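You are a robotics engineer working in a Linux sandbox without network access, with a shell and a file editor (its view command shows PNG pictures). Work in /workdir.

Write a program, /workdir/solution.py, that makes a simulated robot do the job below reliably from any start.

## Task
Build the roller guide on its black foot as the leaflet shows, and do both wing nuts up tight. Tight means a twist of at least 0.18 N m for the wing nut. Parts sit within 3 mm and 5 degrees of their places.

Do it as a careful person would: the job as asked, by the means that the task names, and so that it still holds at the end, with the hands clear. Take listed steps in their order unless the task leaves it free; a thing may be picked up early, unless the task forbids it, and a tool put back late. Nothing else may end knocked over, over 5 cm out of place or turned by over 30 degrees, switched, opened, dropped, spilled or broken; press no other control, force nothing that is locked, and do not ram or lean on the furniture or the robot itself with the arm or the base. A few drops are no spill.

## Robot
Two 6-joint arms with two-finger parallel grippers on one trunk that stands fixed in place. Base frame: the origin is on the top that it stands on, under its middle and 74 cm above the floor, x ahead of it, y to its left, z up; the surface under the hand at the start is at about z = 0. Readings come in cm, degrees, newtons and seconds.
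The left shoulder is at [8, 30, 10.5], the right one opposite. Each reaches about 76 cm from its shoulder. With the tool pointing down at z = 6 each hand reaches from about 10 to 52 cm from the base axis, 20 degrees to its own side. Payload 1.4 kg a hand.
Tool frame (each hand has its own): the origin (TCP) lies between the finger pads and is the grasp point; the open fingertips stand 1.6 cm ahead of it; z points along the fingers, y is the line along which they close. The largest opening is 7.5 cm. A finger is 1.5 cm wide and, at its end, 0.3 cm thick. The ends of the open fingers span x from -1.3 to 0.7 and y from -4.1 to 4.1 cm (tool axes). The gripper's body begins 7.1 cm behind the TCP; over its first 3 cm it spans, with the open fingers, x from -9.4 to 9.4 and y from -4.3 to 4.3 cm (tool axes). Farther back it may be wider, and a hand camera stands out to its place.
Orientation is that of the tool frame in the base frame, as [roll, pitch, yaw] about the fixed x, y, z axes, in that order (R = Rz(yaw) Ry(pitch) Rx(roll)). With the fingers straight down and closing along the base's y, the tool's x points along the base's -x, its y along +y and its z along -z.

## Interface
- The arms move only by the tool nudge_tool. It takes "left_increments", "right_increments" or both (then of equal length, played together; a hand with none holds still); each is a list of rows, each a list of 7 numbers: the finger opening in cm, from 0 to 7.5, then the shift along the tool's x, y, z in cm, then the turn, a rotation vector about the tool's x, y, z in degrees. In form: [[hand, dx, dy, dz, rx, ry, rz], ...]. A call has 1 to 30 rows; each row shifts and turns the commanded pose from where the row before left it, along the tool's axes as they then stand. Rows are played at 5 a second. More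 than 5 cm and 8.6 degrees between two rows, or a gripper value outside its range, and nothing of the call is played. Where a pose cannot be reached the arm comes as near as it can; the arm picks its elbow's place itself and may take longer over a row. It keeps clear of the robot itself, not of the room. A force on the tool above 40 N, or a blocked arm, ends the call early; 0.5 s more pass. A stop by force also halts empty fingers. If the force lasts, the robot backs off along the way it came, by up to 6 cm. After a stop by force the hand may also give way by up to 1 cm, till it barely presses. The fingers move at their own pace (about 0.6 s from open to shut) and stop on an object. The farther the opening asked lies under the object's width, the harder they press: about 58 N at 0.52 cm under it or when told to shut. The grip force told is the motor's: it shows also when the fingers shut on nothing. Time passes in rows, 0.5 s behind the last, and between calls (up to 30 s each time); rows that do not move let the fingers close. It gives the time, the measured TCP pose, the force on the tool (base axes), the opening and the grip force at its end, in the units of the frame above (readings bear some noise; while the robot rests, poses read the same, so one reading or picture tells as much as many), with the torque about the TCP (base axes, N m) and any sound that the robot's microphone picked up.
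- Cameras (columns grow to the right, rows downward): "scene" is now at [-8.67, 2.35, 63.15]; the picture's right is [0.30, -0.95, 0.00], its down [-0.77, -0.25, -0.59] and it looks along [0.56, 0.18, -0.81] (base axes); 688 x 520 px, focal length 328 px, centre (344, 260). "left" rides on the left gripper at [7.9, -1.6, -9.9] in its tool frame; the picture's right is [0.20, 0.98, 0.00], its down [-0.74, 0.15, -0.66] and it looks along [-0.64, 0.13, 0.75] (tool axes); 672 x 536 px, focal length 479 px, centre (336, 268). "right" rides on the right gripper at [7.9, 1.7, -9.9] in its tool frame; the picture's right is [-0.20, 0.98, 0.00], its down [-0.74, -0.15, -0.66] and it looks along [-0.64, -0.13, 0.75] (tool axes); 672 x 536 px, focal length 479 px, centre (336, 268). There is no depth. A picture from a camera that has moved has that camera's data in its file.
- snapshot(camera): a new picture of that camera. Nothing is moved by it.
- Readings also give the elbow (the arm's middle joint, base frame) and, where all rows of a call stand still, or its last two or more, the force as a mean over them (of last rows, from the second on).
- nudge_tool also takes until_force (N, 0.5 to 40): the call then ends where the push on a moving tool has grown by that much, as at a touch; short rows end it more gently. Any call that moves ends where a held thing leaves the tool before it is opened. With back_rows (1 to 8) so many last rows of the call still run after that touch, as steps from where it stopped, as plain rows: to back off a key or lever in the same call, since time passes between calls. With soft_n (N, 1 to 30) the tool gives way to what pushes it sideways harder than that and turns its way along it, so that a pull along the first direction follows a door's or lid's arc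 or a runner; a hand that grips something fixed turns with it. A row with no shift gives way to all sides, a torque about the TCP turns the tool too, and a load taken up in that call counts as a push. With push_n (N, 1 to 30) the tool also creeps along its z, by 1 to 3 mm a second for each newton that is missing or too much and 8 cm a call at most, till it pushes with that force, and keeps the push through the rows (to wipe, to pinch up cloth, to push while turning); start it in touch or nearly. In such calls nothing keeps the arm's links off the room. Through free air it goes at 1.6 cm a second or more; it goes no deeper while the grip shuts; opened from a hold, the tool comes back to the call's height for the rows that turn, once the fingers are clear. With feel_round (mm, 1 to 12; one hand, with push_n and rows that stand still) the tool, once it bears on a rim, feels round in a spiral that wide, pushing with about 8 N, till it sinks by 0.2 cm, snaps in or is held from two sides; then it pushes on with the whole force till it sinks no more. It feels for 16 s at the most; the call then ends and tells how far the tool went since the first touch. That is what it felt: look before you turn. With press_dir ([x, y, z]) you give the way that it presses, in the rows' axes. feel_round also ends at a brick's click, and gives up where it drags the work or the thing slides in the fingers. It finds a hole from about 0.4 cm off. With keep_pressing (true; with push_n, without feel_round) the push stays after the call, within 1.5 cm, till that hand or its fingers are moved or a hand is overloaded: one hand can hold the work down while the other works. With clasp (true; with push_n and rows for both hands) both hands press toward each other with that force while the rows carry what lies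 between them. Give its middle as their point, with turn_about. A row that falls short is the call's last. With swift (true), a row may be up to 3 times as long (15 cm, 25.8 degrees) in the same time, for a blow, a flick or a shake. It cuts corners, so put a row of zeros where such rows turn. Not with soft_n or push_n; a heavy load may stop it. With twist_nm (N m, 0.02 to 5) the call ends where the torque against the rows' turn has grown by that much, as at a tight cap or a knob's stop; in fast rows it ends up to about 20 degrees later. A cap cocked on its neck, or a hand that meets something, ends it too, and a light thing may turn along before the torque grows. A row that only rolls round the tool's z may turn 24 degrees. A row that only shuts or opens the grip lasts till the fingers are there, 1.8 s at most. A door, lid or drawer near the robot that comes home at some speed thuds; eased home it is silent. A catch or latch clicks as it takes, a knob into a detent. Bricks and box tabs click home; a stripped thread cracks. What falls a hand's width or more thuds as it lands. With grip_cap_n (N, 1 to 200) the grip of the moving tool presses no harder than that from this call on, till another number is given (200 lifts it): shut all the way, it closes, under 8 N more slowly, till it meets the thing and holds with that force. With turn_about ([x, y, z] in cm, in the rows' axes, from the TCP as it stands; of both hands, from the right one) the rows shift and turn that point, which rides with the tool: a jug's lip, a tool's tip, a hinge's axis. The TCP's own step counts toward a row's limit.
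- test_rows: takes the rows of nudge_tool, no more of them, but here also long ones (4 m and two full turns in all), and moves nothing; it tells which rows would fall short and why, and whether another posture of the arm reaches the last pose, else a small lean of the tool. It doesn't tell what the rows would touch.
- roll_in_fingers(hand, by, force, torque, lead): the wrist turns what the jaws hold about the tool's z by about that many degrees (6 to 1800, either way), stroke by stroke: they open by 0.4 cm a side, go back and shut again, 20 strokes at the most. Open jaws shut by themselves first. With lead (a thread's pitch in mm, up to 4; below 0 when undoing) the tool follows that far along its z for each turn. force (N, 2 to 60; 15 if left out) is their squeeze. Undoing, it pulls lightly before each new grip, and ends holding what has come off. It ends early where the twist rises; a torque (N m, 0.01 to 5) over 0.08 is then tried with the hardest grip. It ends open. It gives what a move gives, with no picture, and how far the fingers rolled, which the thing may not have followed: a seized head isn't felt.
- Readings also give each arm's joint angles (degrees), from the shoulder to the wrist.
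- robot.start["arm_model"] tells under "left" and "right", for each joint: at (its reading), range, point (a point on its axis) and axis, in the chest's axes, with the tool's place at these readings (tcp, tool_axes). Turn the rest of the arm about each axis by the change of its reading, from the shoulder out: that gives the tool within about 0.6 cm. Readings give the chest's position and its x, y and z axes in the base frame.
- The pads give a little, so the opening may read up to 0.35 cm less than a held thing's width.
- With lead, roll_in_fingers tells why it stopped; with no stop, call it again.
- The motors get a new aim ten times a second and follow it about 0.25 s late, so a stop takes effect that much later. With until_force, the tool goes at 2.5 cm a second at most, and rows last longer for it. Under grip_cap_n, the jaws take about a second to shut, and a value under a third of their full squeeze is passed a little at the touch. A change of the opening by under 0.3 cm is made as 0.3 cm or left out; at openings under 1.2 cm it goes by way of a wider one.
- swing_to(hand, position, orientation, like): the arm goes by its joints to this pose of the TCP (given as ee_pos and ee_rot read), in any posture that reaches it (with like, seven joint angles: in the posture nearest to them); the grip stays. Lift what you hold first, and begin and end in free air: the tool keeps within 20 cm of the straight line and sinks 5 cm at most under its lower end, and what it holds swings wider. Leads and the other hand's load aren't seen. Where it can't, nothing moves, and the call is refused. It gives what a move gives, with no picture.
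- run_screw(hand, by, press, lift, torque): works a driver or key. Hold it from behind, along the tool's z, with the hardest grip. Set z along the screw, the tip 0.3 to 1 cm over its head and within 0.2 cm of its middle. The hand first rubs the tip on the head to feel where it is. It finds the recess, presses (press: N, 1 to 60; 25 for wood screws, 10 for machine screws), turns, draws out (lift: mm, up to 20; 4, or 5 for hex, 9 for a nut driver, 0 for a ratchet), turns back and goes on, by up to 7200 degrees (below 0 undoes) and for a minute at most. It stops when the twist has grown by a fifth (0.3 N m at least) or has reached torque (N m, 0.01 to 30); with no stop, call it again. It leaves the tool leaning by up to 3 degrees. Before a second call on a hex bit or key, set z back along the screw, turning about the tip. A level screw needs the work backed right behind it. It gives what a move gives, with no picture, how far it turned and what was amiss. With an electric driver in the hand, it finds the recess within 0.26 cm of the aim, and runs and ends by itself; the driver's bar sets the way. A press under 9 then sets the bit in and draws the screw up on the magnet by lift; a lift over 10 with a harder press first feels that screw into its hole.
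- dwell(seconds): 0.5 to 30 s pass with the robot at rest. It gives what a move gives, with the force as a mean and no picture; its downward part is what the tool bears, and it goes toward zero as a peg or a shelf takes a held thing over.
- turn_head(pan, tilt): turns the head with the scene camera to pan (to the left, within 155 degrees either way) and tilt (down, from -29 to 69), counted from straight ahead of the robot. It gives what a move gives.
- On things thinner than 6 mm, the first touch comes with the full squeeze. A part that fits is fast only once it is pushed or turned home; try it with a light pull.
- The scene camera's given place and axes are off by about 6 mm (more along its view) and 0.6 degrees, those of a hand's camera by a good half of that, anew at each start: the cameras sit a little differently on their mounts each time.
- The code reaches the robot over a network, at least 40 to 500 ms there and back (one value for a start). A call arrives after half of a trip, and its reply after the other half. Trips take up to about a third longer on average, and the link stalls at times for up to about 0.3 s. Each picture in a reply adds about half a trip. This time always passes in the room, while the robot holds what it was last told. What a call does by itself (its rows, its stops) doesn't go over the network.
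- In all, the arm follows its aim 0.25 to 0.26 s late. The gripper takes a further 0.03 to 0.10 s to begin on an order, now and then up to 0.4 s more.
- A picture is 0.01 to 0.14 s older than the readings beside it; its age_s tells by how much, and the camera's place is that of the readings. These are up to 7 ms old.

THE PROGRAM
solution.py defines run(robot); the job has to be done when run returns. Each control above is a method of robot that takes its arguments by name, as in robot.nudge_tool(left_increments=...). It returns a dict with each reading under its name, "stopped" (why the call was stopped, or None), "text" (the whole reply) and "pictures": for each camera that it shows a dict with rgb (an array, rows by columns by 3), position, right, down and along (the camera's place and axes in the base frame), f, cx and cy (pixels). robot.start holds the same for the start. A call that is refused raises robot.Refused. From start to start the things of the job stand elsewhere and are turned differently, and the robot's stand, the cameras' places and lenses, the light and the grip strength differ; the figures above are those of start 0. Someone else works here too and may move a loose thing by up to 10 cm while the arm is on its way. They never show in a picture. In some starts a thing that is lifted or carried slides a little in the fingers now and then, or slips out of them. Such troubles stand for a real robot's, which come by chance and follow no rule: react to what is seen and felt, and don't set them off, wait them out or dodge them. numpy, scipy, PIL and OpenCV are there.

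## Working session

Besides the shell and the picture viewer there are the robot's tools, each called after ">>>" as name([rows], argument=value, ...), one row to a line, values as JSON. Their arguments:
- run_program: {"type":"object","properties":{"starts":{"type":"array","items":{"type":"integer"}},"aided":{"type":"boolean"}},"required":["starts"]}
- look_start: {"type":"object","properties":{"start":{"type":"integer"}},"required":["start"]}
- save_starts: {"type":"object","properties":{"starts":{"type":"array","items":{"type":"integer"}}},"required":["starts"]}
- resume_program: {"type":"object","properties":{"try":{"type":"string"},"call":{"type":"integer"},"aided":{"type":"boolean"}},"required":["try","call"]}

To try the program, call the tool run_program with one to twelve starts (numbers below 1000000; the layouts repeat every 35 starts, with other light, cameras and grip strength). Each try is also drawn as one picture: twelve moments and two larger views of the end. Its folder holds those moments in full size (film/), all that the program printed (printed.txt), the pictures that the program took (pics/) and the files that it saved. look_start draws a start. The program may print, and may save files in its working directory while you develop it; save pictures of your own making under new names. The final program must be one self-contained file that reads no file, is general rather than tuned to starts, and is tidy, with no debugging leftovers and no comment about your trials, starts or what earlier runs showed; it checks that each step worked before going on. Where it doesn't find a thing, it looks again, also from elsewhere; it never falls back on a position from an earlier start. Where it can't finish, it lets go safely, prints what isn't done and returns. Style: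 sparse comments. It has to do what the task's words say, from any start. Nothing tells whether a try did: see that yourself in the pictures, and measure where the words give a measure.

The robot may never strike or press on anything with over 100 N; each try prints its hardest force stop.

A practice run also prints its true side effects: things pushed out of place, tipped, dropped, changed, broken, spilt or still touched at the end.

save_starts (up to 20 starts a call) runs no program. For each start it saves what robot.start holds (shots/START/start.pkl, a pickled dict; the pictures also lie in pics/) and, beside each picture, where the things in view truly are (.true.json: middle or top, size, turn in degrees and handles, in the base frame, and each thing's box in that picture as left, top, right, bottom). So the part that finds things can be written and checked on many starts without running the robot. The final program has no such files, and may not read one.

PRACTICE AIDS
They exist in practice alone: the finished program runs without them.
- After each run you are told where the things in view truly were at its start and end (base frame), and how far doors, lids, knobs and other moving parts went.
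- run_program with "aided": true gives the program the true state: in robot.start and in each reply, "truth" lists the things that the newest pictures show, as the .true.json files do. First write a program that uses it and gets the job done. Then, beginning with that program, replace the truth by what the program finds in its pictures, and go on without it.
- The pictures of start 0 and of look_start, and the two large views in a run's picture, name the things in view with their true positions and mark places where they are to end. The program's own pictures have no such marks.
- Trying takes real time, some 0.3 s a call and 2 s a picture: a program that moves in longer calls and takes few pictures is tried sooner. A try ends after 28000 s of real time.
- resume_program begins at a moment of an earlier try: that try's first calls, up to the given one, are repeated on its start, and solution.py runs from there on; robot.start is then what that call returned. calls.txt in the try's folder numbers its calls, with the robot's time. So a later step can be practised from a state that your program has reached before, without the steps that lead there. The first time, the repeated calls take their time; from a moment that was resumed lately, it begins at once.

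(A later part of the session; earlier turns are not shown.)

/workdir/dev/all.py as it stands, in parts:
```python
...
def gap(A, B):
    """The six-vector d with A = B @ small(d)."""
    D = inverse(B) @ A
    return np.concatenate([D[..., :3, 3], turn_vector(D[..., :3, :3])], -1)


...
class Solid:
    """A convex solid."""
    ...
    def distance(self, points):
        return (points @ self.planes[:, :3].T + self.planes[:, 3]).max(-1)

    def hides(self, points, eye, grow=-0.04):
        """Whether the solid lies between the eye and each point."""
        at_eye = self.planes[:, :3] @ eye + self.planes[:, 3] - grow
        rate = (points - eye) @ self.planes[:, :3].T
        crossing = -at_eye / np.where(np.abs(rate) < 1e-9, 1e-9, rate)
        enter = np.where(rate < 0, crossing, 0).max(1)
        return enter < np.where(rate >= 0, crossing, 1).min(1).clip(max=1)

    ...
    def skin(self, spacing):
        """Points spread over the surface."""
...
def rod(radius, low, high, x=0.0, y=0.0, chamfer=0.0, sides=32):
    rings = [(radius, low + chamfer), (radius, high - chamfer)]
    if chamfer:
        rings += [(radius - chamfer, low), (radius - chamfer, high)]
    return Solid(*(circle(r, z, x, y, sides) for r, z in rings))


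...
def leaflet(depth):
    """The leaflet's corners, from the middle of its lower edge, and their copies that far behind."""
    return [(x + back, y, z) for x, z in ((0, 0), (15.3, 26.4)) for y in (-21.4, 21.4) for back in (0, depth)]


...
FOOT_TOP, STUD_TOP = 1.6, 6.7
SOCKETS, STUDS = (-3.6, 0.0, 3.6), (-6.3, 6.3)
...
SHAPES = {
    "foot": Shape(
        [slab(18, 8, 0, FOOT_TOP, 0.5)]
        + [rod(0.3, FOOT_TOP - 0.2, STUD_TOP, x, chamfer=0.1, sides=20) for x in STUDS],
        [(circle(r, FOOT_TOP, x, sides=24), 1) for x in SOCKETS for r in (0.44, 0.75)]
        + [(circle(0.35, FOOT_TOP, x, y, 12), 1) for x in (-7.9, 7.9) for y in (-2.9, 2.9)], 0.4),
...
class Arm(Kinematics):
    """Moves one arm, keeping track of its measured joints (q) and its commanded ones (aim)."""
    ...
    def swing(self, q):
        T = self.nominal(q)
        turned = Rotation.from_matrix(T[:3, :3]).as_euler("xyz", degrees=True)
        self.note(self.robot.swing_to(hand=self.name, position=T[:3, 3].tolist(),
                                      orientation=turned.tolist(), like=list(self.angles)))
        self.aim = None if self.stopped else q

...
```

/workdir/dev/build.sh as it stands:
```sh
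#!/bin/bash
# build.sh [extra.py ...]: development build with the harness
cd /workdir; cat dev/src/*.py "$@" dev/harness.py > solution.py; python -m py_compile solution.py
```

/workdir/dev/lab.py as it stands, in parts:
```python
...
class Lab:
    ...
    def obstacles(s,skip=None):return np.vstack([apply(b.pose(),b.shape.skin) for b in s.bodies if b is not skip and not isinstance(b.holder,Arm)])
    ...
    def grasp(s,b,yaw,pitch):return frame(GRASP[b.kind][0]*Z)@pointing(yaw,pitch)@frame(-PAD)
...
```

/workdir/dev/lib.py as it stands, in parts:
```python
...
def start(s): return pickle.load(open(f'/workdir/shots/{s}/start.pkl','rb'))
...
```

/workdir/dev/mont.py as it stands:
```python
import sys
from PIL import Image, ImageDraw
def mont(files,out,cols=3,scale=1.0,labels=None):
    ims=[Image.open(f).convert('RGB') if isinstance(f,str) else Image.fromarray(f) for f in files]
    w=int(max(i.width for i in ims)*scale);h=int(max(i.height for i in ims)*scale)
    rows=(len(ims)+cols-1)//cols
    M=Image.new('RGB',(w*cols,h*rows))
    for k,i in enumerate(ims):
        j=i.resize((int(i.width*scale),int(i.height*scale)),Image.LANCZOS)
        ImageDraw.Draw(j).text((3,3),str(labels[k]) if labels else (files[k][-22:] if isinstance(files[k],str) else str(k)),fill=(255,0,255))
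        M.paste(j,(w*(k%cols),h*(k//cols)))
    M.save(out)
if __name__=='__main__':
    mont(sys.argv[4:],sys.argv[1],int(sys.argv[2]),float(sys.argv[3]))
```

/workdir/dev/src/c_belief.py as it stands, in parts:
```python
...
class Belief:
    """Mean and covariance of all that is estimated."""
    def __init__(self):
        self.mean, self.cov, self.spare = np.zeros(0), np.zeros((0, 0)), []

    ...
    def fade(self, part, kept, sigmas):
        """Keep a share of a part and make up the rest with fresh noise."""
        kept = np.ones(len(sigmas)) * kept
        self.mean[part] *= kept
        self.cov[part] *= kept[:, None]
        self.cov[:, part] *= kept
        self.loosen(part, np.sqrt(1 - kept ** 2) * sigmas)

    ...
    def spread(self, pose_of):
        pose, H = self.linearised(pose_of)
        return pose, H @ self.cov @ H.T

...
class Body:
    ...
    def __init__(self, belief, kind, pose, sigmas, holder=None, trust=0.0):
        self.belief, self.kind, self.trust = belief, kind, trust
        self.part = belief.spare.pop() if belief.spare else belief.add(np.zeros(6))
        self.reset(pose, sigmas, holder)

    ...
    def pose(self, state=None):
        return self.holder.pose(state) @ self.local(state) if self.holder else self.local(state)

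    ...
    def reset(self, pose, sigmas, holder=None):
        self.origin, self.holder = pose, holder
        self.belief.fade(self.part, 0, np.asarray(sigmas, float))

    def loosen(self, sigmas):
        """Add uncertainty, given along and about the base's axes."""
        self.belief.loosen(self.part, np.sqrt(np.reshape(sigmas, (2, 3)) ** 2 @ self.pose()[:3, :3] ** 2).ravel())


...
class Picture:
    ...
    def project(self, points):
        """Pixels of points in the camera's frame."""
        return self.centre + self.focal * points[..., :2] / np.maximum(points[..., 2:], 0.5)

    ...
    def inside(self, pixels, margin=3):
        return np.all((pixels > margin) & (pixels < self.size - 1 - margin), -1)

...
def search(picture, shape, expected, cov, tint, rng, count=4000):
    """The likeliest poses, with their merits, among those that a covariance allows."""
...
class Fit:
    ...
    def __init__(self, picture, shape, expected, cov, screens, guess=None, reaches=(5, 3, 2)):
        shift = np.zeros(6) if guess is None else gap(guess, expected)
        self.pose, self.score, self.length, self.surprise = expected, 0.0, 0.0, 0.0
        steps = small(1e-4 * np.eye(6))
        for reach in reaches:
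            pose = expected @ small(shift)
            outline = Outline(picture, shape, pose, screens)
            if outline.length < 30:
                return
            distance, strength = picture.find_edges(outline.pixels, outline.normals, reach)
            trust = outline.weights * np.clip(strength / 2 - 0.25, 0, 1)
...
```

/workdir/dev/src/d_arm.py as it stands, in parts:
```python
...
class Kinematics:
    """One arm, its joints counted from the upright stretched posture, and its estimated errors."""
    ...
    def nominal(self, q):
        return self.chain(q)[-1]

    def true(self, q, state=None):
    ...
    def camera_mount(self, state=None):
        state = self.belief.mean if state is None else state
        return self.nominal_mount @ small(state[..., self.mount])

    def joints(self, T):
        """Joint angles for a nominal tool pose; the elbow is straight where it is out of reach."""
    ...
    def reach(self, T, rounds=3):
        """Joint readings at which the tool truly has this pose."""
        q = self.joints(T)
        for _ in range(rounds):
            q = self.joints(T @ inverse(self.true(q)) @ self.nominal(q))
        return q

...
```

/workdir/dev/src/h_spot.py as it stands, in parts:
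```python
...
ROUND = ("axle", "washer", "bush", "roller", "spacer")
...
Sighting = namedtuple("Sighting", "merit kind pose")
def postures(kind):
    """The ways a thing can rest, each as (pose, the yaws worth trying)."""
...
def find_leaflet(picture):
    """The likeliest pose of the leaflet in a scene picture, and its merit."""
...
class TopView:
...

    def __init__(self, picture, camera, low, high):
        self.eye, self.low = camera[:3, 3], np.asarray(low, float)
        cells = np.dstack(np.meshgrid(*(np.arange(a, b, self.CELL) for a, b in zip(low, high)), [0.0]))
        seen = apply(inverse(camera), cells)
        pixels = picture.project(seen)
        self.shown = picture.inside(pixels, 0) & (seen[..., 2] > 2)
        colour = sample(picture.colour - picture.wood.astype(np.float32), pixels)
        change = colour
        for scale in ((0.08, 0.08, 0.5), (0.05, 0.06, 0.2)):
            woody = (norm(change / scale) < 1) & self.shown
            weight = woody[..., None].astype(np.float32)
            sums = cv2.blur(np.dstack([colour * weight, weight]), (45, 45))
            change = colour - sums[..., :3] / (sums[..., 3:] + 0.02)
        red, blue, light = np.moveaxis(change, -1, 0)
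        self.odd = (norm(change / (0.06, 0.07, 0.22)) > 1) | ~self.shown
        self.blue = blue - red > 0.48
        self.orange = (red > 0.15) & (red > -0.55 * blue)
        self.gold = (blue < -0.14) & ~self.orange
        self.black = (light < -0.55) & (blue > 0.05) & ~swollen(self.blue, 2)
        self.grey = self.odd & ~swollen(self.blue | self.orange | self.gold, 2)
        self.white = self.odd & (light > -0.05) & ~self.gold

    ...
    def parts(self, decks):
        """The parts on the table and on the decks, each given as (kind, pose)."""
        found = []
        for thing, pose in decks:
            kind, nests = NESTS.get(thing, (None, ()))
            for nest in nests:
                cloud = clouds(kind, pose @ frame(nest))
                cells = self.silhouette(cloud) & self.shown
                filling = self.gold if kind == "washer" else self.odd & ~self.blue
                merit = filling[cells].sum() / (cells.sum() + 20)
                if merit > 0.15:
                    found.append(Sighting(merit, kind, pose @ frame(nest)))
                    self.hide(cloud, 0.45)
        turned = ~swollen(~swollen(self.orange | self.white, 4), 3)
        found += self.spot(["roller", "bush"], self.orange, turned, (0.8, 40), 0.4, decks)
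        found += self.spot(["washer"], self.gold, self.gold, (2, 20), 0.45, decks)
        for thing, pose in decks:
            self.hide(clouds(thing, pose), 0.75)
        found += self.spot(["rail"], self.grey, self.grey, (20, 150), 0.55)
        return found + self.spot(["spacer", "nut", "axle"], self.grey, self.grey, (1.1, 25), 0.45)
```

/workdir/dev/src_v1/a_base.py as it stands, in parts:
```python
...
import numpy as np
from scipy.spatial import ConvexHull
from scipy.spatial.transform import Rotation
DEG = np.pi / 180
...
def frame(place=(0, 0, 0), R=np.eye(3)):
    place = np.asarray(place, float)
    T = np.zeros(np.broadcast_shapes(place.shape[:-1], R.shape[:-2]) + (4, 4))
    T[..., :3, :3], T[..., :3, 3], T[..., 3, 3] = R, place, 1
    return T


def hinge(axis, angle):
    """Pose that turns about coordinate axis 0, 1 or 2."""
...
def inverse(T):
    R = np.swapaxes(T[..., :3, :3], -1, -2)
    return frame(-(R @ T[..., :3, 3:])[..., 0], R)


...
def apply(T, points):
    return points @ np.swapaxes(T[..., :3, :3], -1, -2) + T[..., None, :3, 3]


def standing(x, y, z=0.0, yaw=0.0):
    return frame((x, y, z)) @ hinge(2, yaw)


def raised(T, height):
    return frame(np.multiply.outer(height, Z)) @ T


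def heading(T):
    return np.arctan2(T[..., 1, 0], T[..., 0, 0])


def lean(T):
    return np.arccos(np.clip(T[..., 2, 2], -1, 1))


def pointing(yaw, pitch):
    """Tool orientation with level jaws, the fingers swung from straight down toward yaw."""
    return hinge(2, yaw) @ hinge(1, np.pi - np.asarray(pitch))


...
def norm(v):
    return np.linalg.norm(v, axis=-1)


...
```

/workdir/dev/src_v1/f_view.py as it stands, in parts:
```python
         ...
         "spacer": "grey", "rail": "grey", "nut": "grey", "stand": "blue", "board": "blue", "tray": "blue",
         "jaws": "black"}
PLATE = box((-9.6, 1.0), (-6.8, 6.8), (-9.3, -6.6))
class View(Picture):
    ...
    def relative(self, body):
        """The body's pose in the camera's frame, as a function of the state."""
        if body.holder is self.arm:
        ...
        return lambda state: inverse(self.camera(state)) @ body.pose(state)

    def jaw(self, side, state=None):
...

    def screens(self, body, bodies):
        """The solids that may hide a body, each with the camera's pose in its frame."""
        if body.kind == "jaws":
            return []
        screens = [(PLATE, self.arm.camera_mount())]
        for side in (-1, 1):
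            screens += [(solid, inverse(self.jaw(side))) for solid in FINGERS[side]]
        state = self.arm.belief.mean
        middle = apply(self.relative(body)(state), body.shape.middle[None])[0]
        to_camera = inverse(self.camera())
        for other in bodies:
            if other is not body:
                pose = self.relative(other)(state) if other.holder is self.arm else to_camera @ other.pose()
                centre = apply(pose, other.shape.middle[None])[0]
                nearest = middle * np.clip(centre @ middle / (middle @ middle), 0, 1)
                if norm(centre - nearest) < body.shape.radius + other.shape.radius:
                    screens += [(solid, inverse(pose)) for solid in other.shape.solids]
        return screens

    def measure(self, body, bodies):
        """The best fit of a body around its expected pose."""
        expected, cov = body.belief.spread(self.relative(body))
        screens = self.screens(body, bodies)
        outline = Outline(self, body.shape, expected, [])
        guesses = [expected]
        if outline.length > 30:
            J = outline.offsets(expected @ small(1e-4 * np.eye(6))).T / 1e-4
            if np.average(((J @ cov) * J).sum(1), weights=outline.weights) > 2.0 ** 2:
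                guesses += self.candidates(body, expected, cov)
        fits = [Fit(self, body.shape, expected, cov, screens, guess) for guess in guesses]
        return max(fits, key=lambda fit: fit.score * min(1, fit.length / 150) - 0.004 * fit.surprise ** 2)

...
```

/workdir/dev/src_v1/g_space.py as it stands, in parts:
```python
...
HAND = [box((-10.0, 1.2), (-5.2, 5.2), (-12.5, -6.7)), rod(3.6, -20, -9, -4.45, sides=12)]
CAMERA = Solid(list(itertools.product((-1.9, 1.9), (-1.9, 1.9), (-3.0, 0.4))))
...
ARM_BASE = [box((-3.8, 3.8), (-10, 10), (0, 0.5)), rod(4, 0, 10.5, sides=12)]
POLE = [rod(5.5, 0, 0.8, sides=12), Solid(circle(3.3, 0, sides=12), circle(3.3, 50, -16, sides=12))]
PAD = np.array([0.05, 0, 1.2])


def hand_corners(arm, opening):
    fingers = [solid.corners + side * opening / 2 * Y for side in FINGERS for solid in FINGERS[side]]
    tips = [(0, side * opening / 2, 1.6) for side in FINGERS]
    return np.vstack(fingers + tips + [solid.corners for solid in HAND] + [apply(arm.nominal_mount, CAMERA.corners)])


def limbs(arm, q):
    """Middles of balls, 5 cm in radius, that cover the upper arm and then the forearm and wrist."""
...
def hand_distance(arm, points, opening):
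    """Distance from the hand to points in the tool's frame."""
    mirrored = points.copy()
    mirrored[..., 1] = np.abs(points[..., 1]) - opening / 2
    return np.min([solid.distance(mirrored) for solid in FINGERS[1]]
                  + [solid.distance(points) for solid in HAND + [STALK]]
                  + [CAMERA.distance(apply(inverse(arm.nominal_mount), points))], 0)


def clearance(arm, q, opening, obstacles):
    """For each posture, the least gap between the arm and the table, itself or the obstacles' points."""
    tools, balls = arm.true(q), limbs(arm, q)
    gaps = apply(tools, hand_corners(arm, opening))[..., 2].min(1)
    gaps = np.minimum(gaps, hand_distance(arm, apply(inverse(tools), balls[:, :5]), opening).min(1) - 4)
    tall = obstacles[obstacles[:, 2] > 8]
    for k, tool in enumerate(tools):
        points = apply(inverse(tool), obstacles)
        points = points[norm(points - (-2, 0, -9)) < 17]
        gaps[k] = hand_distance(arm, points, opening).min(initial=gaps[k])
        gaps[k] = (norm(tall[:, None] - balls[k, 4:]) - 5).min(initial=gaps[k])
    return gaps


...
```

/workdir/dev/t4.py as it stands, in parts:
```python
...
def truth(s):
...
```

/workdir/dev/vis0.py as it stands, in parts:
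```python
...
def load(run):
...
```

```bash
cd /workdir; sed -i 's/Plan(/TopView(/' dev/t14.py dev/t15.py; python - <<'E'
def sub(f,a,b):
    s=open('dev/src/'+f).read();assert s.count(a)>=1,(f,a);open('dev/src/'+f,'w').write(s.replace(a,b,1))
sub('g_space.py','''PAD = np.array([0.05, 0, 1.2])
''','''TRUNK = rod(3.2, 0, 55, sides=12).skin(1.5)
COLUMN = rod(4.5, 0, 40, sides=12).skin(2.0)
BACKDROP = np.vstack([Solid(leaflet(0), [(18, y, 0) for y in (-21.4, 21.4)]).skin(1.2),
                      np.mgrid[17:18, -80:81:3, 0:52:3].reshape(3, -1).T])
PAD = np.array([0.05, 0, 1.2])
SNUG = 0.8
''')
sub('g_space.py','''    """Distance from the hand to points in the tool's frame."""''','''    """Distance from the hand to points in the tool's frame; the fingers may come nearer than the rest."""''')
sub('g_space.py','''[solid.distance(mirrored) for solid in FINGERS[1]]''','''[solid.distance(mirrored) + 0.65 for solid in FINGERS[1]]''')
sub('g_space.py','''    tools, balls = arm.true(q), limbs(arm, q)
    gaps = apply(tools, hand_corners(arm, opening))[..., 2].min(1)
    gaps = np.minimum(gaps, hand_distance(arm, apply(inverse(tools), balls[:, :5]), opening).min(1) - 4)
''','''    tools, balls, corners = arm.true(q), limbs(arm, q), hand_corners(arm, opening)
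    gaps = apply(tools, corners[corners[:, 2] < -4])[..., 2].min(1)
    gaps = np.minimum(gaps, hand_distance(arm, apply(inverse(tools), balls[:, :5]), opening).min(1) - 5.2)
''')
sub('g_space.py','''        gaps[k] = (norm(tall[:, None] - balls[k, 4:]) - 5).min(initial=gaps[k])''','''        gaps[k] = min(gaps[k], tall.query(balls[k, 4:])[0].min() - 5)''')
sub('g_space.py','''    tall = obstacles[obstacles[:, 2] > 8]''','''    tall = KDTree(obstacles[obstacles[:, 2] > 8])''')
sub('a_base.py','import ConvexHull','import ConvexHull, KDTree')
sub('f_view.py','''         "jaws": "black"}''','''         "jaws": "black", "leaflet": "grey"}''')
sub('f_view.py','''    def screens(self, body, bodies):
        """The solids that may hide a body, each with the camera's pose in its frame."""
        if body.kind == "jaws":
            return []
        screens = [(PLATE, self.arm.camera_mount())]
        for side in (-1, 1):
            screens += [(solid, inverse(self.jaw(side))) for solid in FINGERS[side]]
        state = self.arm.belief.mean
''','''    def gripper(self):
        """The gripper's solids, each with the camera's pose in its frame."""
        return [(PLATE, self.arm.camera_mount())] + [(solid, inverse(self.jaw(side)))
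                                                     for side in FINGERS for solid in FINGERS[side]]

    def screens(self, body, bodies):
        """The solids that may hide a body."""
        if body.kind == "jaws":
            return []
        screens, state = self.gripper(), self.arm.belief.mean
''')
sub('f_view.py','''    def measure(self, body, bodies):
        """The best fit of a body around its expected pose."""
        expected, cov = body.belief.spread(self.relative(body))
''','''    def measure(self, body, bodies, drift=np.zeros(6)):
        """The best fit of a body around its expected pose, from which it may have drifted."""
        expected, cov = body.belief.spread(self.relative(body))
        cov = cov + np.diag(body.own_axes(drift) ** 2)
''')
sub('c_belief.py','''    def loosen(self, sigmas):
        """Add uncertainty, given along and about the base's axes."""
        self.belief.loosen(self.part, np.sqrt(np.reshape(sigmas, (2, 3)) ** 2 @ self.pose()[:3, :3] ** 2).ravel())
''','''    def own_axes(self, sigmas):
        """Uncertainties along and about the base's axes, told in the thing's own."""
        return np.sqrt(np.reshape(sigmas, (2, 3)) ** 2 @ self.pose()[:3, :3] ** 2).ravel()

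    def loosen(self, sigmas):
        self.belief.loosen(self.part, self.own_axes(sigmas))
''')
sub('c_belief.py','''        self.belief.fade(self.part, 0, np.asarray(sigmas, float))''','''        self.belief.fade(self.part, 0, np.zeros(6))
        self.loosen(sigmas)''')
sub('c_belief.py','''        self.pose, self.score, self.length, self.surprise = expected, 0.0, 0.0, 0.0''','''        self.pose, self.score, self.length, self.share, self.surprise = expected, 0.0, 0.0, 0.0, 0.0''')
sub('h_spot.py','''        seen = apply(inverse(camera), cells)
        pixels = picture.project(seen)
        self.shown = picture.inside(pixels, 0) & (seen[..., 2] > 2)
''','''        seen = apply(inverse(camera), cells)
        pixels = picture.project(seen)
        self.shown = picture.inside(pixels, 0) & (seen[..., 2] > 2)
        for solid, to_solid in screens:
            self.shown[self.shown] = ~solid.hides(apply(to_solid, seen[self.shown]), to_solid[:3, 3], 0.25)
''')
sub('h_spot.py','def __init__(self, picture, camera, low, high):','def __init__(self, picture, camera, low, high, screens=()):')
sub('h_spot.py','''                if merit > 0.15:
                    found.append(Sighting(merit, kind, pose @ frame(nest)))
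''','''                if merit > (0.3 if thing == "tray" else 0.15):
                    found.append(Sighting(merit, kind, pose @ frame(nest)))
''')
E
cat > dev/src/i_plan.py <<'E'
# ---------------------------------------------------------------- choosing grasps

Seat = namedtuple("Seat", "kind x top release rest")
SEATS = ([Seat("axle", x, FOOT_TOP, 0.45, 0.4) for x in SOCKETS]
         + [Seat("washer", x, 5.8, 4.4, 1.6) for x in SOCKETS]
         + [Seat("bush", x, 5.8, 4.0, 1.9) for x in SOCKETS]
         + [Seat("roller", x, 5.8, 3.4, 1.9) for x in SOCKETS]
         + [Seat("spacer", x, STUD_TOP, 5.0, 1.6) for x in STUDS]
         + [Seat("rail", 0.0, STUD_TOP, 4.8, 4.8)]
         + [Seat("nut", x, STUD_TOP, 6.1, 6.0) for x in STUDS])
# For each part: how high on it the pads lie, and its width there.
GRIPS = {"axle": (3.7, 0.8), "washer": (0.0, 2.4), "bush": (1.3, 1.4), "roller": (1.0, 3.2),
         "spacer": (1.6, 1.3), "rail": (0.85, 3.0), "nut": (0.55, 1.3)}
OVER_PINS, NUT_OPENING = 7.6, 5.0
SPINS = np.arange(0, 360, 15) * DEG
TILTS = sorted(np.arange(-65, 66, 5) * DEG, key=abs)
Transfer = namedtuple("Transfer", "cost arm flip grasp width goal")


def upright(pose):
    return lean(pose) < 45 * DEG


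def flips(kind, pose):
    """The frames in which a part looks alike; a lying tube can be stood on either end."""
    if kind not in ROUND or upright(pose):
        return [np.eye(4)]
    return [np.eye(4), frame(SHAPES[kind].corners[:, 2].max() * Z) @ hinge(0, np.pi)]


def grasps(arm, kind, pose, tilt):
    """Tool poses in a part's frame that pinch it with level jaws, so far off its axis; and the width."""
    height, width = GRIPS[kind]
    spins = SPINS if kind in ROUND else np.array([0, np.pi])
    if not upright(pose):
        spins = np.arctan2(-pose[2, 1], -pose[2, 0]) + np.array([0, np.pi])
        if kind == "nut":
            height, width = 1.3, 3.2
    tools = pose @ frame(height * Z) @ pointing(spins, tilt) @ frame(-PAD)
    floor = apply(pose, SHAPES[kind].corners)[:, 2].min()
    if kind == "washer" and floor > FOOT_TOP + 0.05:
        floor = 0
    lift = (floor + 0.13 - apply(tools, hand_corners(arm, width)[:FINGER_CORNERS])[..., 2].min(1)).clip(0)
    return inverse(pose) @ raised(tools, lift)[lift < 0.65], width


def above(tools, height):
    """Tool poses higher up, and drawn back the more, the more they lean."""
    return frame(height * (Z - 0.25 * tools[..., :3, 2] * (1, 1, 0))) @ tools


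def awkwardness(arm, q):
    """A cost for postures that twist the wrist or lie near the end of a joint's range."""
    room = arm.room(q)
    costs = (q[..., 4] / (60 * DEG)) ** 2 + (q[..., 5] / (120 * DEG)) ** 2 + (2 - room / (6 * DEG)).clip(0) ** 2
    return np.where(room > 2.5 * DEG, costs, np.inf)


def cheapest(arm, stages, opening, obstacles, bound=np.inf, doubt=0.0):
    """Of several ways, each a row of tool poses, the index and cost of the best one."""
    best = None
    if stages.size:
        q = arm.reach(stages)
        costs = awkwardness(arm, q).max(1) + doubt * np.random.default_rng(int(100 * doubt)).random(len(q))
        for k in np.argsort(costs):
            if costs[k] >= bound:
                break
            space = clearance(arm, q[k], opening, obstacles).min()
            cost = costs[k] + 1.5 * max(2.2 - space, 0) ** 2
            if space > SNUG and cost < bound:
                best, bound = k, cost
    return best, bound


def seat_poses(foot, seat):
    """The poses in which a part may be let go at its seat."""
    return foot @ standing(seat.x, 0, seat.release) @ hinge(2, SPINS[::12] if seat.kind == "rail" else SPINS)


def putting(goals, grasp):
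    """For each goal, the tool's poses at it, part way up and clear of the pins."""
    heights = np.outer(np.maximum(OVER_PINS - goals[:, 2, 3], 2.5) if goals[0, 2, 3] > 0.1 else
                       np.full(len(goals), 4.0), (0, 0.4, 1))
    return raised((goals @ grasp)[:, None], heights)


def stroke_range(arm, foot, x, obstacles):
    """The lowest and highest yaw between which an upright hand can turn the nut on a stud, or None."""
    place = apply(foot, np.array([(x, 0, 6.2 + GRIPS["nut"][0])]))[0]
    bearing = np.arctan2(*(place - arm.base)[1::-1])
    yaws = bearing + np.arange(-130, 131, 5) * DEG
    tools = frame(place) @ pointing(yaws, 0) @ frame(-PAD)
    q, higher = arm.reach(tools), arm.reach(raised(tools, 1.5))
    free = np.minimum(arm.room(q), arm.room(higher)) > 4 * DEG
    free[free] = clearance(arm, q[free], NUT_OPENING, obstacles) > SNUG
    runs = [yaws[list(run)] for ok, run in itertools.groupby(range(len(yaws)), free.__getitem__) if ok]
    longest = max(runs, key=len, default=[])
    if len(longest) < 38:
        return None
    low = np.clip(bearing - 90 * DEG, longest[0], max(longest[0], longest[-1] - 200 * DEG))
    return low, longest[-1]


def best_transfer(arms, kind, pose, goals, obstacles, tilts=TILTS, doubt=0.0):
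    """The best way to take a part from a pose to one of its goals, or None. Arms come with their costs."""
    best, bound = None, np.inf
    for tilt, (arm, switch), flip in itertools.product(tilts, arms, flips(kind, pose)):
        cost = switch + (tilt / (40 * DEG)) ** 2
        if cost >= bound:
            continue
        holds, width = grasps(arm, kind, pose @ flip, tilt)
        tools = pose @ flip @ holds
        k, taking = cheapest(arm, np.stack([tools, above(tools, 2), above(tools, 5)], 1), width + 1.6,
                             obstacles, bound - cost, doubt)
        if k is not None:
            j, giving = cheapest(arm, putting(goals, holds[k]), width + 1.4, obstacles, bound - cost - taking)
            if j is not None:
                bound = cost + taking + giving
                best = Transfer(bound, arm, flip, holds[k], width, goals[j])
    return best


E
python - <<'E'
f='/workdir/dev/src/g_space.py';s=open(f).read()
s=s.replace('''def hand_corners(arm, opening):
    fingers = [solid.corners + side * opening / 2 * Y for side in FINGERS for solid in FINGERS[side]]
    tips = [(0, side * opening / 2, 1.6) for side in FINGERS]
    return np.vstack(fingers + tips + [solid.corners for solid in HAND] + [apply(arm.nominal_mount, CAMERA.corners)])
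''','''def finger_corners(opening):
    return np.vstack([solid.corners + side * opening / 2 * Y for side in FINGERS for solid in FINGERS[side]]
                     + [(0, side * opening / 2, 1.6) for side in FINGERS])


def hand_corners(arm, opening):
    return np.vstack([finger_corners(opening), apply(arm.nominal_mount, CAMERA.corners)]
                     + [solid.corners for solid in HAND])
''');open(f,'w').write(s)
f='/workdir/dev/src/i_plan.py';s=open(f).read()
s=s.replace('hand_corners(arm, width)[:FINGER_CORNERS]','finger_corners(width)').replace('grasps(arm, kind','grasps(kind');open(f,'w').write(s)
E
cat > dev/t18.py <<'E'
from t4 import *
import time
NAMES={'guide foot':'foot','steel axle':'axle','thrust washer':'washer','bronze bush':'bush','guide roller':'roller','spacer':'spacer','top rail':'rail','wing nut':'nut'}
def layout(s):
    T=[]
    for t in truth(s):
        if t['name'] not in NAMES:continue
        k=NAMES[t['name']];P=standing(*t['centre'][:2],t['foot_top_z'][0],t['yaw']*DEG)
        if t['tilt']>30:P=P@postures(k)[-1][0]
        T.append((k,P))
    ax=[P for k,P in T if k=='axle']
    if len(ax)==3:T.append(('stand',standing(*np.mean(ax,0)[:2,3],0,heading(ax[0]))))
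    return T
if __name__=='__main__':
  for s in (map(int,sys.argv[1:]) if sys.argv[1:] else range(35)):
    st=start(s);B=Belief();arms=[Kinematics(st,h,B) for h in('left','right')];T=layout(s);L=find_leaflet(Picture(st['pictures']['scene']))[1]
    if not any(k=='foot' for k,P in T):print(s,'nofoot');continue
    foot=[P for k,P in T if k=='foot'][0];out=[];t=time.time()
    fixed=np.vstack([TRUNK,apply(L,BACKDROP)]+[np.vstack([x.skin(1.5) for x in ARM_BASE])+a.base*(1,1,0) for a in arms])
    for seat in SEATS:
        c=sorted([e for e in T if e[0]==seat.kind and len(e)==2],key=lambda e:norm(e[1][:3,3]-arms[0].base))
        if not c:T.append((seat.kind,foot@standing(seat.x,0,seat.rest),1));continue
        e=c[0];T=[x for x in T if x is not e];ob=np.vstack([fixed]+[apply(x[1],SHAPES[x[0]].skin) for x in T])
        if seat.kind=='nut':
            r=[stroke_range(a,foot,seat.x,ob) for a in arms];out.append('stroke'+''.join(a.name[0] for a,x in zip(arms,r) if x)+('!' if not any(r) else ''))
        tr=best_transfer([(arms[0],0),(arms[1],1)],seat.kind,e[1],seat_poses(foot,seat),ob,[0.] if seat.kind=='nut' else TILTS)
        if tr is None:out.append(seat.kind+'?(%d,%d)'%tuple(e[1][:2,3]))
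        elif tr.cost>2.5:out.append('%s:%s%.0f/%d'%(seat.kind,tr.arm.name[0],tr.cost,round(np.arccos(-tr.grasp[2,2])/DEG)))
        T.append((seat.kind,foot@standing(seat.x,0,seat.rest),1))
    print(s,'%.0fs'%(time.time()-t),*out,flush=True)
E
timeout 570 python dev/t18.py
```

```text
0 3s axle?(75,34) bush:l6/50 rail?(23,34) strokel strokel nut?(46,1)
1 5s rail:l3/40 strokel nut:l3/0
2 4s rail:r3/30 strokel nut?(32,-32)
3 5s stroke! stroke! nut:l3/0
4 4s roller:r3/40
5 4s strokel strokel nut?(49,12)
6 4s strokel nut?(7,13) strokel nut?(20,-21)
7 4s rail:r4/35 strokel strokel nut?(9,0)
8 4s
9 3s
10 6s rail?(23,-32) strokel strokelr nut:r5/0
11 5s roller:r5/45 rail:r3/15 strokel stroke! nut?(28,-29)
12 5s rail:r3/10
13 4s bush:r5/45 strokel nut:l3/0 strokel nut?(28,-30)
14 6s bush?(16,29) stroke! nut:l3/0 strokel nut?(14,-15)
15 4s bush:l5/20 roller:l3/45
16 4s strokelr
17 8s stroke! stroke!
18 4s strokel stroke! nut?(36,-14)
19 3s rail:r4/40 strokel nut:l3/0 stroke!
20 7s washer:r3/35 rail:l3/35 strokel nut:l3/0 stroke! nut:l3/0
21 7s axle:l4/5 bush?(40,28) rail:l4/0 stroke! nut?(43,-5)
22 4s rail:r4/35 stroke! nut?(52,-13)
23 4s roller:r3/40 stroke! nut:l3/0 strokel nut?(53,-10)
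24 5s
25 3s strokel strokel nut?(30,-13)
26 5s rail:r3/15
27 5s bush:r3/30 strokelr nut:l3/0
28 3s axle:l3/50 rail?(37,-19)
29 5s strokel nut:l5/0
30 4s rail:r3/35 strokel nut?(36,-34) strokel nut?(54,-23)
31 6s roller:l3/35 stroke! nut:r4/0
32 3s bush?(74,34) rail:l3/10 strokel nut?(12,-11) strokel nut:l4/0
33 4s axle:l3/40 axle:l3/45 strokel
34 6s rail:r3/20
```

```bash
cd /workdir; cat > dev/t19.py <<'E'
from t18 import *
st=start(0);B=Belief();a=Kinematics(st,'left',B)
print((a.low/DEG).round(),(a.high/DEG).round())
ob=np.vstack([TRUNK])
for r in (10,12,14,16,18,20,23,26,30,34,38,40,42,44):
    place=np.array([6+r,30,6.75]);yaws=np.arange(-180,181,5)*DEG;tools=frame(place)@pointing(yaws,0)@frame(-PAD);q=a.reach(tools);h=a.reach(raised(tools,1.5))
    ro=np.minimum(a.room(q),a.room(h));c=clearance(a,q,5,ob)
    lim=np.minimum(q-np.maximum(a.low,np.where(np.arange(6)==2,10*DEG,-9)),a.high-q).argmin(1)
    print('%2d'%r,''.join('.' if x>4*DEG and y>SNUG else 'c' if x>4*DEG else str(l) for x,y,l in zip(ro,c,lim)))
for s in (3,11,14,17,18,19,20,21,22,23,31):
    foot=[P for k,P in layout(s) if k=='foot'][0];print(s,[(apply(foot,np.array([[x,0,0]]))[0,:2].round(),norm(apply(foot,np.array([[x,0,0]]))[0,:2]-(6,30)).round()) for x in STUDS])
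E
python dev/t19.py
```

```text
[-173.  -88.  -12.  -74.  -88. -118.] [148. 118. 161. 102.  88. 118.]
10 55555555533333ccccccccccccccccccccccccccccccccccccccccccccc33333555555555
12 5555555555ccccccccccccccccccccccccccccccccccccccccccccccccccccc5555555555
14 5555555555ccccc........cccccccccccccccccccccc..ccc........ccccc5555555555
16 55555555555................cccccccccccccccc...................55555555555
18 55555555555..................ccccccccccc......................55555555555
20 55555555555..................cccccccccc.......................55555555555
23 555555555555..........................c......................555555555555
26 555555555555.................................................555555555555
30 555555555555.................................................555555555555
34 555555555555.................................................555555555555
38 555555555555.................................................555555555555
40 5555555555555...............................................5555555555555
42 5555555555555.............333333333333333333333.............5555555555555
44 5555555555555.......333333333333333333333333333333333.......5555555555555
3 [(array([18., 15.]), np.float64(20.0)), (array([13.,  3.]), np.float64(27.0))]
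11 [(array([24.,  7.]), np.float64(29.0)), (array([17., 17.]), np.float64(17.0))]
14 [(array([16., 16.]), np.float64(17.0)), (array([28., 19.]), np.float64(25.0))]
17 [(array([12., 16.]), np.float64(15.0)), (array([14.,  4.]), np.float64(27.0))]
18 [(array([26.,  6.]), np.float64(31.0)), (array([23., 18.]), np.float64(21.0))]
19 [(array([34., 21.]), np.float64(30.0)), (array([22., 18.]), np.float64(20.0))]
20 [(array([29., 10.]), np.float64(30.0)), (array([16., 12.]), np.float64(21.0))]
21 [(array([19., 16.]), np.float64(19.0)), (array([19., 29.]), np.float64(13.0))]
22 [(array([18., 15.]), np.float64(19.0)), (array([30., 13.]), np.float64(30.0))]
23 [(array([25., 19.]), np.float64(22.0)), (array([38., 20.]), np.float64(34.0))]
31 [(array([34.,  1.]), np.float64(41.0)), (array([31., 13.]), np.float64(31.0))]
```

```bash
cd /workdir; cat > dev/t19.py <<'E'
from t18 import *
st=start(0);B=Belief();a=Kinematics(st,'left',B)
for r in (14,16,18,20,23,26):
    place=np.array([6+r,30,6.75]);yaws=np.arange(-90,91,30)*DEG;tools=frame(place)@pointing(yaws,0)@frame(-PAD);q=a.reach(tools)
    b=limbs(a,q);d=hand_distance(a,apply(inverse(tools),b[:,:5]),5)
    print(r,(q[3]/DEG).round(),d.min(1).round(1),d.argmin(1))
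E
python dev/t19.py; cat dev/x3.py; cat runs/009*/printed.txt | cut -c1-200 | head -40; ls runs
```

```text
14 [ -0. -19. 117.  82.  -0.  -0.] [6.9 5.5 2.6 2.5 4.  5.5 6.9] [0 0 2 2 1 0 0]
16 [ -0. -14. 114.  81.  -0.  -0.] [8.9 7.2 3.1 3.3 5.2 7.2 8.9] [0 0 2 2 1 0 0]
18 [ -0.  -9. 110.  80.  -0.  -0.] [10.5  8.5  3.9  4.2  6.7  8.5 10.5] [3 1 2 2 1 1 3]
20 [ -0.  -5. 106.  79.  -0.  -0.] [11.3  9.3  4.8  5.1  7.7  9.3 11.4] [3 1 2 2 0 1 3]
23 [ -0.   2. 100.  79.  -0.  -0.] [12.6 10.6  6.2  6.6 10.1 10.6 12.6] [3 2 2 2 4 2 3]
26 [-0.  8. 93. 79. -0. -0.] [14.  11.2  7.6  8.1 11.  11.2 14. ] [3 3 2 2 4 3 3]
def run(robot):
    B=Belief();a=Arm(robot,'left',B);r=Arm(robot,'right',B);rng=np.random.default_rng(0)
    r.swing(np.array([0,10,95,60,0,0])*DEG);r.swing(np.array([-90,-10,110,60,0,0])*DEG)
    q0=a.joints(frame((30,20,14))@pointing(-20*DEG,20*DEG));a.swing(a.q-8*DEG*np.eye(6)[1]);a.swing(q0);out=[]
    for k in range(260):
        if k%2:
            az=rng.uniform(-110,90)*DEG;u=np.array([np.cos(az),np.sin(az),0]);p0=a.base*[1,1,0]+22*u;p1=p0-18*u;yaw=az+rng.uniform(-110,110)*DEG
        else:
            az=rng.uniform(-50,80)*DEG;u=np.array([np.cos(az),np.sin(az),0]);p0=24*u;p1=p0-21*u;yaw=np.arctan2(*((p0+p1)/2-a.base)[1::-1])+rng.uniform(-110,110)*DEG
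        z=rng.uniform(2,12);pitch=rng.uniform(-10,35)*DEG
        Q=a.joints(frame(np.linspace(p0,p1,24)+z*Z)@pointing(yaw,pitch));ok=np.cumprod(a.room(Q)>DEG).astype(bool);Q=Q[ok]
        if len(Q)<4:continue
        mid=np.linspace(q0,Q[0],6)[1:-1]-np.array([0,10,0,0,0,0])*DEG
        P=a.nominal(np.vstack([q0,mid,Q]));rows=np.c_[np.full(len(P)-1,7.5 if k%4<2 else 3),gap(P[1:],P[:-1])/([1]*3+[DEG]*3)]
        try:t=robot.test_rows(left_increments=rows.tolist())['text']
        except robot.Refused as e:continue
        out.append((Q,rows[0,0],t))
    _pickle.dump(out,open('out.pkl','wb'))
  3    4 same [ 0.086 -0.194  0.297 -0.202  0.163 -0.211]
  4    6 same [ 0.093 -0.105  0.398 -0.293 -0.119 -0.106]
  5    8 same [-0.023  0.045  0.223 -0.168 -0.038 -0.219]
  6   10 same [-0.09  -0.002  0.324 -0.222 -0.016 -0.089]
  7   12 same [ 0.041 -0.079  0.275 -0.297  0.155 -0.255]
  8   14 same [-0.136  0.03   0.171 -0.3   -0.159 -0.331]
  9   16 step [-0.008  0.179 -0.125 -0.014 -0.119 -0.108]
 10   18 step [ 0.086  0.074 -0.12   0.027 -0.021 -0.116]
 11   19 step [ 0.003  0.181 -0.15   0.194  0.107  0.099]
 12   21 step [ 0.031 -0.014  0.215 -0.136  0.077 -0.072]
 13   23 step [-0.11   0.15   0.186 -0.232 -0.064 -0.312]
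 14   25 step [ 0.068  0.152  0.192 -0.193  0.153 -0.136]
 15   26 fast [-0.012 -0.065 -0.154 -0.081  0.081 -0.11 ]
 16   27 fast [-0.01   0.087 -0.387 -0.159  0.182 -0.11 ]
 17   29 fast [ 0.004 -0.039 -0.292 -0.188  0.084 -0.098]
 18   30 fast [-0.283  0.009  0.246 -0.633 -0.033 -0.185]
 19   31 fast [-0.255  0.068 -0.396  0.091  0.052 -0.257]
 20   32 fast [-0.22  -0.107 -0.004 -0.182  0.153 -0.223]
 21   36 slow [-0.033  0.44   0.31  -0.349  0.193 -0.033]
 22   39 slow [ 0.102  0.2    0.125 -0.284  0.116  0.099]
 23   43 slow [-0.004  0.016  0.128 -0.362  0.198 -0.007]
 24   46 slow [ 0.305  0.15   0.548 -0.67   0.409  0.1  ]
 25   50 slow [ 0.183  0.063  0.302 -0.498  0.287 -0.022]
 26   53 slow [ 0.203  0.065  0.282 -0.437  0.269 -0.101]
 27   56 dither [ 0.119  0.217  0.225 -0.062  0.374  0.035]
 28   60 dither [ 0.106 -0.01   0.285 -0.184  0.336  0.214]
 29   63 dither [ 0.296  0.151  0.324 -0.411  0.166  0.109]
 30   66 dither [ 0.123  0.193  0.314 -0.28   0.335 -0.125]
 31   69 dither [ 0.131  0.217  0.246 -0.421  0.267  0.192]
 32   73 dither [-0.088  0.216  0.012 -0.173  0.258  0.092]
 33   76 dither [ 0.094  0.342  0.134 -0.356  0.439  0.257]
 34   79 dither [ 0.003  0.192  0.188 -0.5    0.19  -0.028]
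 35   84 dither2 [ 0.357  0.362  0.324 -0.344  0.212  0.384]
 36   89 dither2 [ 0.008  0.052  0.493 -0.142  0.192 -0.001]
 37   94 dither2 [ 0.122  0.15  -0.008 -0.312  0.108 -0.146]
 38   98 dither2 [ 0.248  0.299  0.247 -0.151  0.479  0.212]
 39  103 dither2 [ 0.161  0.094  0.09  -0.159  0.262 -0.001]
 40  108 dither2 [ 0.46  -0.025  0.417 -0.303  0.373  0.315]
 41  113 dither2 [ 0.002  0.306  0.111 -0.096  0.115 -0.015]
 42  118 dither2 [ 0.195 -0.26   0.31  -0.291  0.108  0.058]
002_start1
004_start2
005_start29
005_start9
006_start29
007_start9
008_start29
009_start15
009_start29
010_start29
011_start15
012_start15
013_start15
014_start15
015_start15
016_start15
017_start15
018_start0
018_start10
018_start21
018_start28
```

```bash
cd /workdir; ls runs/*/out.pkl; cat > dev/t20.py <<'E'
from lib import *
import re
D=pickle.load(open(glob.glob('runs/*/out.pkl')[0],'rb'));a=Kinematics(start(29),'left',Belief())
print([t for Q,w,t in D if 'itself' in t][0][:600])
E
python dev/t20.py
```

```text
runs/010_start29/out.pklTraceback (most recent call last):
  File "/workdir/dev/t20.py", line 4, in <module>
    print([t for Q,w,t in D if 'itself' in t][0][:600])
          ~~~~~~~~~~~~~~~~~~~~~~~~~~~~~~~~~~~^^^
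IndexError: list index out of range
```

```bash
cd /workdir; cat dev/t12.py dev/t11.py | cut -c1-260; python - <<'E'
import pickle,collections,re
D=pickle.load(open('/workdir/runs/010_start29/out.pkl','rb'))
for k,v in collections.Counter(re.sub(r'[-\d.]+','#',t)[:330] for Q,w,t in D).most_common(4):print(v,k)
E
```

```text
from t4 import *
from scipy.optimize import least_squares
C={29:[(158,605),(555,617),(123,283),(582,292)],12:[(242,500),(685,485),(193,118),(724,102)]}
for s,c in C.items():
    p=Picture(start(s)['pictures']['scene']);px=(np.array(c)+.5)/3-.5+(200,10)
    print(p.on_plane(px[:2],0))
    def f(v):
        x,y,yaw,W,H,l=v
        P=np.array([[0,W/2,0],[0,-W/2,0],[H*np.sin(l),W/2,H*np.cos(l)],[H*np.sin(l),-W/2,H*np.cos(l)]])
        return (p.project(apply(inverse(p.pose)@standing(x,y,0,yaw),P))-px).ravel()
    r=least_squares(f,[55,5,0,35,30,.3]);print(r.x*[1,1,57.3,1,1,57.3],r.fun)
from t4 import *
st=start(0);K={h:Kinematics(st,h,Belief()) for h in('left','right')}
print(K['right'].low/DEG,K['right'].high/DEG)
P=np.array([t['centre'] for s in range(35) for t in truth(s)])
eye=np.array([-9,1,63]);res=[]
def ev(az,sh,el,wr):
    n=0
    for h,sg in(('left',1),('right',-1)):
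        q=np.array([az*sg,sh,el,wr,0,0])*DEG;k=K[h]
        T=k.nominal(q);hc=apply(T,hand_corners(k,7.5));L=limbs(k,q)
        B=np.vstack([L,apply(T,np.array([[-4,0,-9],[4,0,-10],[0,0,-3],[-4,0,-15]]))])
        d=unit(P-eye);w=B-eye;n+=(norm(np.cross(d[:,None],w[None])).min(1)<5).sum()
    return int(n),int(norm(hc[:,:2]-k.base[:2]).max()),int(hc[:,2].min()),int(hand_distance(k,apply(inverse(T),L[:5]),7.5).min()),int(norm(L[:,:2]).min())
for p in [(115,-20,90,95),(115,-25,95,95),(115,-30,95,95),(115,-30,100,95),(115,-15,85,95),(115,-10,80,95),(115,0,70,95),(115,5,65,90),(115,10,60,90),(115,10,70,75),(115,15,50,95),(115,20,50,90)]:print(p,ev(*p))
30 left hand would fall short: row #, #, #, #, # (row #: the arm would meet the robot's body; short by # cm and # degrees; no clear posture reaches the last pose from here)
19 left hand would fall short: row #, #, #, #, #, # (row #: the arm would meet the robot's body; short by # cm and # degrees; no clear posture reaches the last pose from here)
17 left hand would fall short: row #, #, #, #, #, #, # (row #: the arm would meet the robot's body; short by # cm and # degrees; no clear posture reaches the last pose from here)
15 left hand would fall short: row #, #, #, # (row #: the arm would meet the robot's body; short by # cm and # degrees; no clear posture reaches the last pose from here)
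```

```bash
cd /workdir; cat > dev/x7.py <<'E'
import re
def run(robot):
    B=Belief();a=Arm(robot,'left',B);a.swing(a.q-5*DEG*np.eye(6)[1]);q0=a.aim
    for az,z in((-30,6.75),(-70,6.75),(0,1.0)):
      for r in (12,14,15,16,17,18,19,20,21,22,24):
        place=np.array([6+r*np.cos(az*DEG),30+r*np.sin(az*DEG),z]);yaws=(az+np.arange(-110,111,10))*DEG
        Q=a.joints(frame(place)@pointing(yaws,0)@frame(-PAD));P=a.nominal(np.vstack([q0,(q0+Q[0])/2,Q]))
        rows=np.c_[np.full(len(P)-1,5),gap(P[1:],P[:-1])/([1]*3+[DEG]*3)]
        t=robot.test_rows(left_increments=rows.tolist())['text'];m=re.search(r'short: row ([\d, ]+)',t);bad=[int(x)-2 for x in re.findall(r'\d+',m[1])] if m else []
        d=hand_distance(a,apply(inverse(a.nominal(Q)),limbs(a,Q)[:,:5]),5)
        print(az,z,r,''.join('x' if k in bad else '.' for k in range(len(Q))),d.min(0).round(1))
E
dev/build.sh dev/x7.py
```

```text
(no output)
```

>>> run_program(starts=[9], aided=true)

```text
start 9: the program ran to its end; ended at 9 s after 34 calls; force stops 0; side effects: none; picture: runs/019_start9/film.png
truly, at the start (base frame, cm): guide foot middle [27.7, 2.5, 3.4], turned 144.0 degrees; steel axle middle [41.6, 38.9, 3.1], turned -86.0 degrees; thrust washer middle [25.9, 36.0, 1.9], turned -90.0 degrees; bronze bush middle [42.1, 17.9, 1.4], turned 68.0 degrees; guide roller middle [12.3, 10.1, 1.3], turned -177.0 degrees; steel axle middle [41.9, 34.4, 3.1], turned -86.0 degrees; thrust washer middle [25.9, 31.0, 1.9], turned -90.0 degrees; bronze bush middle [42.4, 9.2, 1.4], turned -174.0 degrees; guide roller middle [38.4, -29.2, 1.3], turned -146.0 degrees; steel axle middle [42.3, 29.9, 3.1], turned -86.0 degrees; thrust washer middle [25.8, 26.0, 1.9], turned -90.0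 degrees; bronze bush middle [32.2, 19.2, 1.4], turned 103.0 degrees; guide roller middle [29.4, -14.8, 1.3], turned 137.0 degrees; top rail middle [35.0, -42.6, 0.6], turned -161.0 degrees; spacer middle [42.1, -14.9, 1.6], turned 78.0 degrees; spacer middle [46.5, 2.2, 1.6], turned -126.0 degrees
truly, at the end (base frame, cm): guide foot middle [27.7, 2.5, 3.4], turned 144.0 degrees; steel axle middle [41.6, 38.9, 3.1], turned -86.0 degrees; thrust washer middle [25.9, 36.0, 1.9], turned -90.0 degrees; bronze bush middle [42.1, 17.9, 1.4], turned 68.0 degrees; guide roller middle [12.3, 10.1, 1.3], turned -177.0 degrees; steel axle middle [41.9, 34.4, 3.1], turned -86.0 degrees; thrust washer middle [25.9, 31.0, 1.9], turned -90.0 degrees; bronze bush middle [42.4, 9.2, 1.4], turned -174.0 degrees; guide roller middle [38.4, -29.2, 1.3], turned -146.0 degrees; steel axle middle [42.3, 29.9, 3.1], turned -86.0 degrees; thrust washer middle [25.8, 26.0, 1.9], turned -90.0 degrees; bronze bush middle [32.2, 19.2, 1.4], turned 103.0 degrees; guide roller middle [29.4, -14.8, 1.3], turned 137.0 degrees; top rail middle [35.0, -42.6, 0.6], turned -161.0 degrees; spacer middle [42.1, -14.9, 1.6], turned 78.0 degrees; spacer middle [46.5, 2.2, 1.6], turned -126.0 degrees
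-30 6.75 12 xx..xxxxxxxxxxxxxxxxxxx [4.2 2.6 1.7 4.6 7.5]
-30 6.75 14 ....................... [4.7 3.6 2.5 5.4 8. ]
-30 6.75 15 ....................... [5.3 4.2 2.8 5.8 8.2]
-30 6.75 16 ....................... [5.9 4.7 3.1 6.1 8.4]
-30 6.75 17 ....................... [6.5 5.3 3.5 6.4 8.6]
-30 6.75 18 ....................... [7.2 5.8 3.9 6.7 8.9]
-30 6.75 19 ....................... [7.5 6.4 4.3 7.  9.1]
-30 6.75 20 ....................... [7.6 6.9 4.8 7.3 9.3]
-30 6.75 21 ....................... [8.5 7.3 5.2 7.6 9.6]
-30 6.75 22 ....................... [9.4 7.7 5.7 7.9 9.9]
-30 6.75 24 ....................... [11.   8.5  6.2  8.4 10.4]
-70 6.75 12 xxx......xxxxxxxxxxxxxx [4.2 2.6 1.7 4.6 7.5]
-70 6.75 14 ....................... [4.7 3.6 2.5 5.4 8. ]
-70 6.75 15 ....................... [5.3 4.2 2.8 5.8 8.2]
-70 6.75 16 ....................... [5.9 4.7 3.1 6.1 8.4]
-70 6.75 17 ....................... [6.5 5.3 3.5 6.4 8.6]
-70 6.75 18 ....................... [7.2 5.8 3.9 6.7 8.9]
-70 6.75 19 ....................... [7.5 6.4 4.3 7.  9.1]
-70 6.75 20 ....................... [7.7 6.9 4.8 7.3 9.3]
-70 6.75 21 ....................... [8.5 7.3 5.2 7.6 9.6]
-70 6.75 22 ....................... [9.4 7.7 5.7 7.9 9.9]
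-70 6.75 24 ....................... [11.   8.5  6.2  8.4 10.4]
0 1.0 12 xxxxxxxxxxxxxxxxxxxxxxx [ 0.6  0.9  3.7  7.  10.7]
0 1.0 14 ........xxxxxxxxxxxxxxx [ 2.   2.1  4.7  7.4 11.1]
0 1.0 15 ........xxxxxxxxxxxxxxx [ 2.5  2.5  5.2  7.6 11.3]
0 1.0 16 .........xxxxxxxxxxxxxx [ 3.2  2.9  5.7  7.7 11.5]
0 1.0 17 ....................... [ 3.8  3.4  6.3  7.8 11.7]
0 1.0 18 ....................... [ 4.4  4.   6.8  7.9 12. ]
0 1.0 19 ....................... [ 5.1  4.5  7.3  7.9 12.3]
0 1.0 20 ....................... [ 5.8  5.   7.6  8.1 12.3]
0 1.0 21 ....................... [ 6.5  5.3  8.   8.5 12.4]
0 1.0 22 ....................... [ 7.2  5.7  8.4  8.9 12.4]
0 1.0 24 ....................... [ 8.6  6.7  9.1  9.8 12.2]
 34    1 cpu 0.12
```

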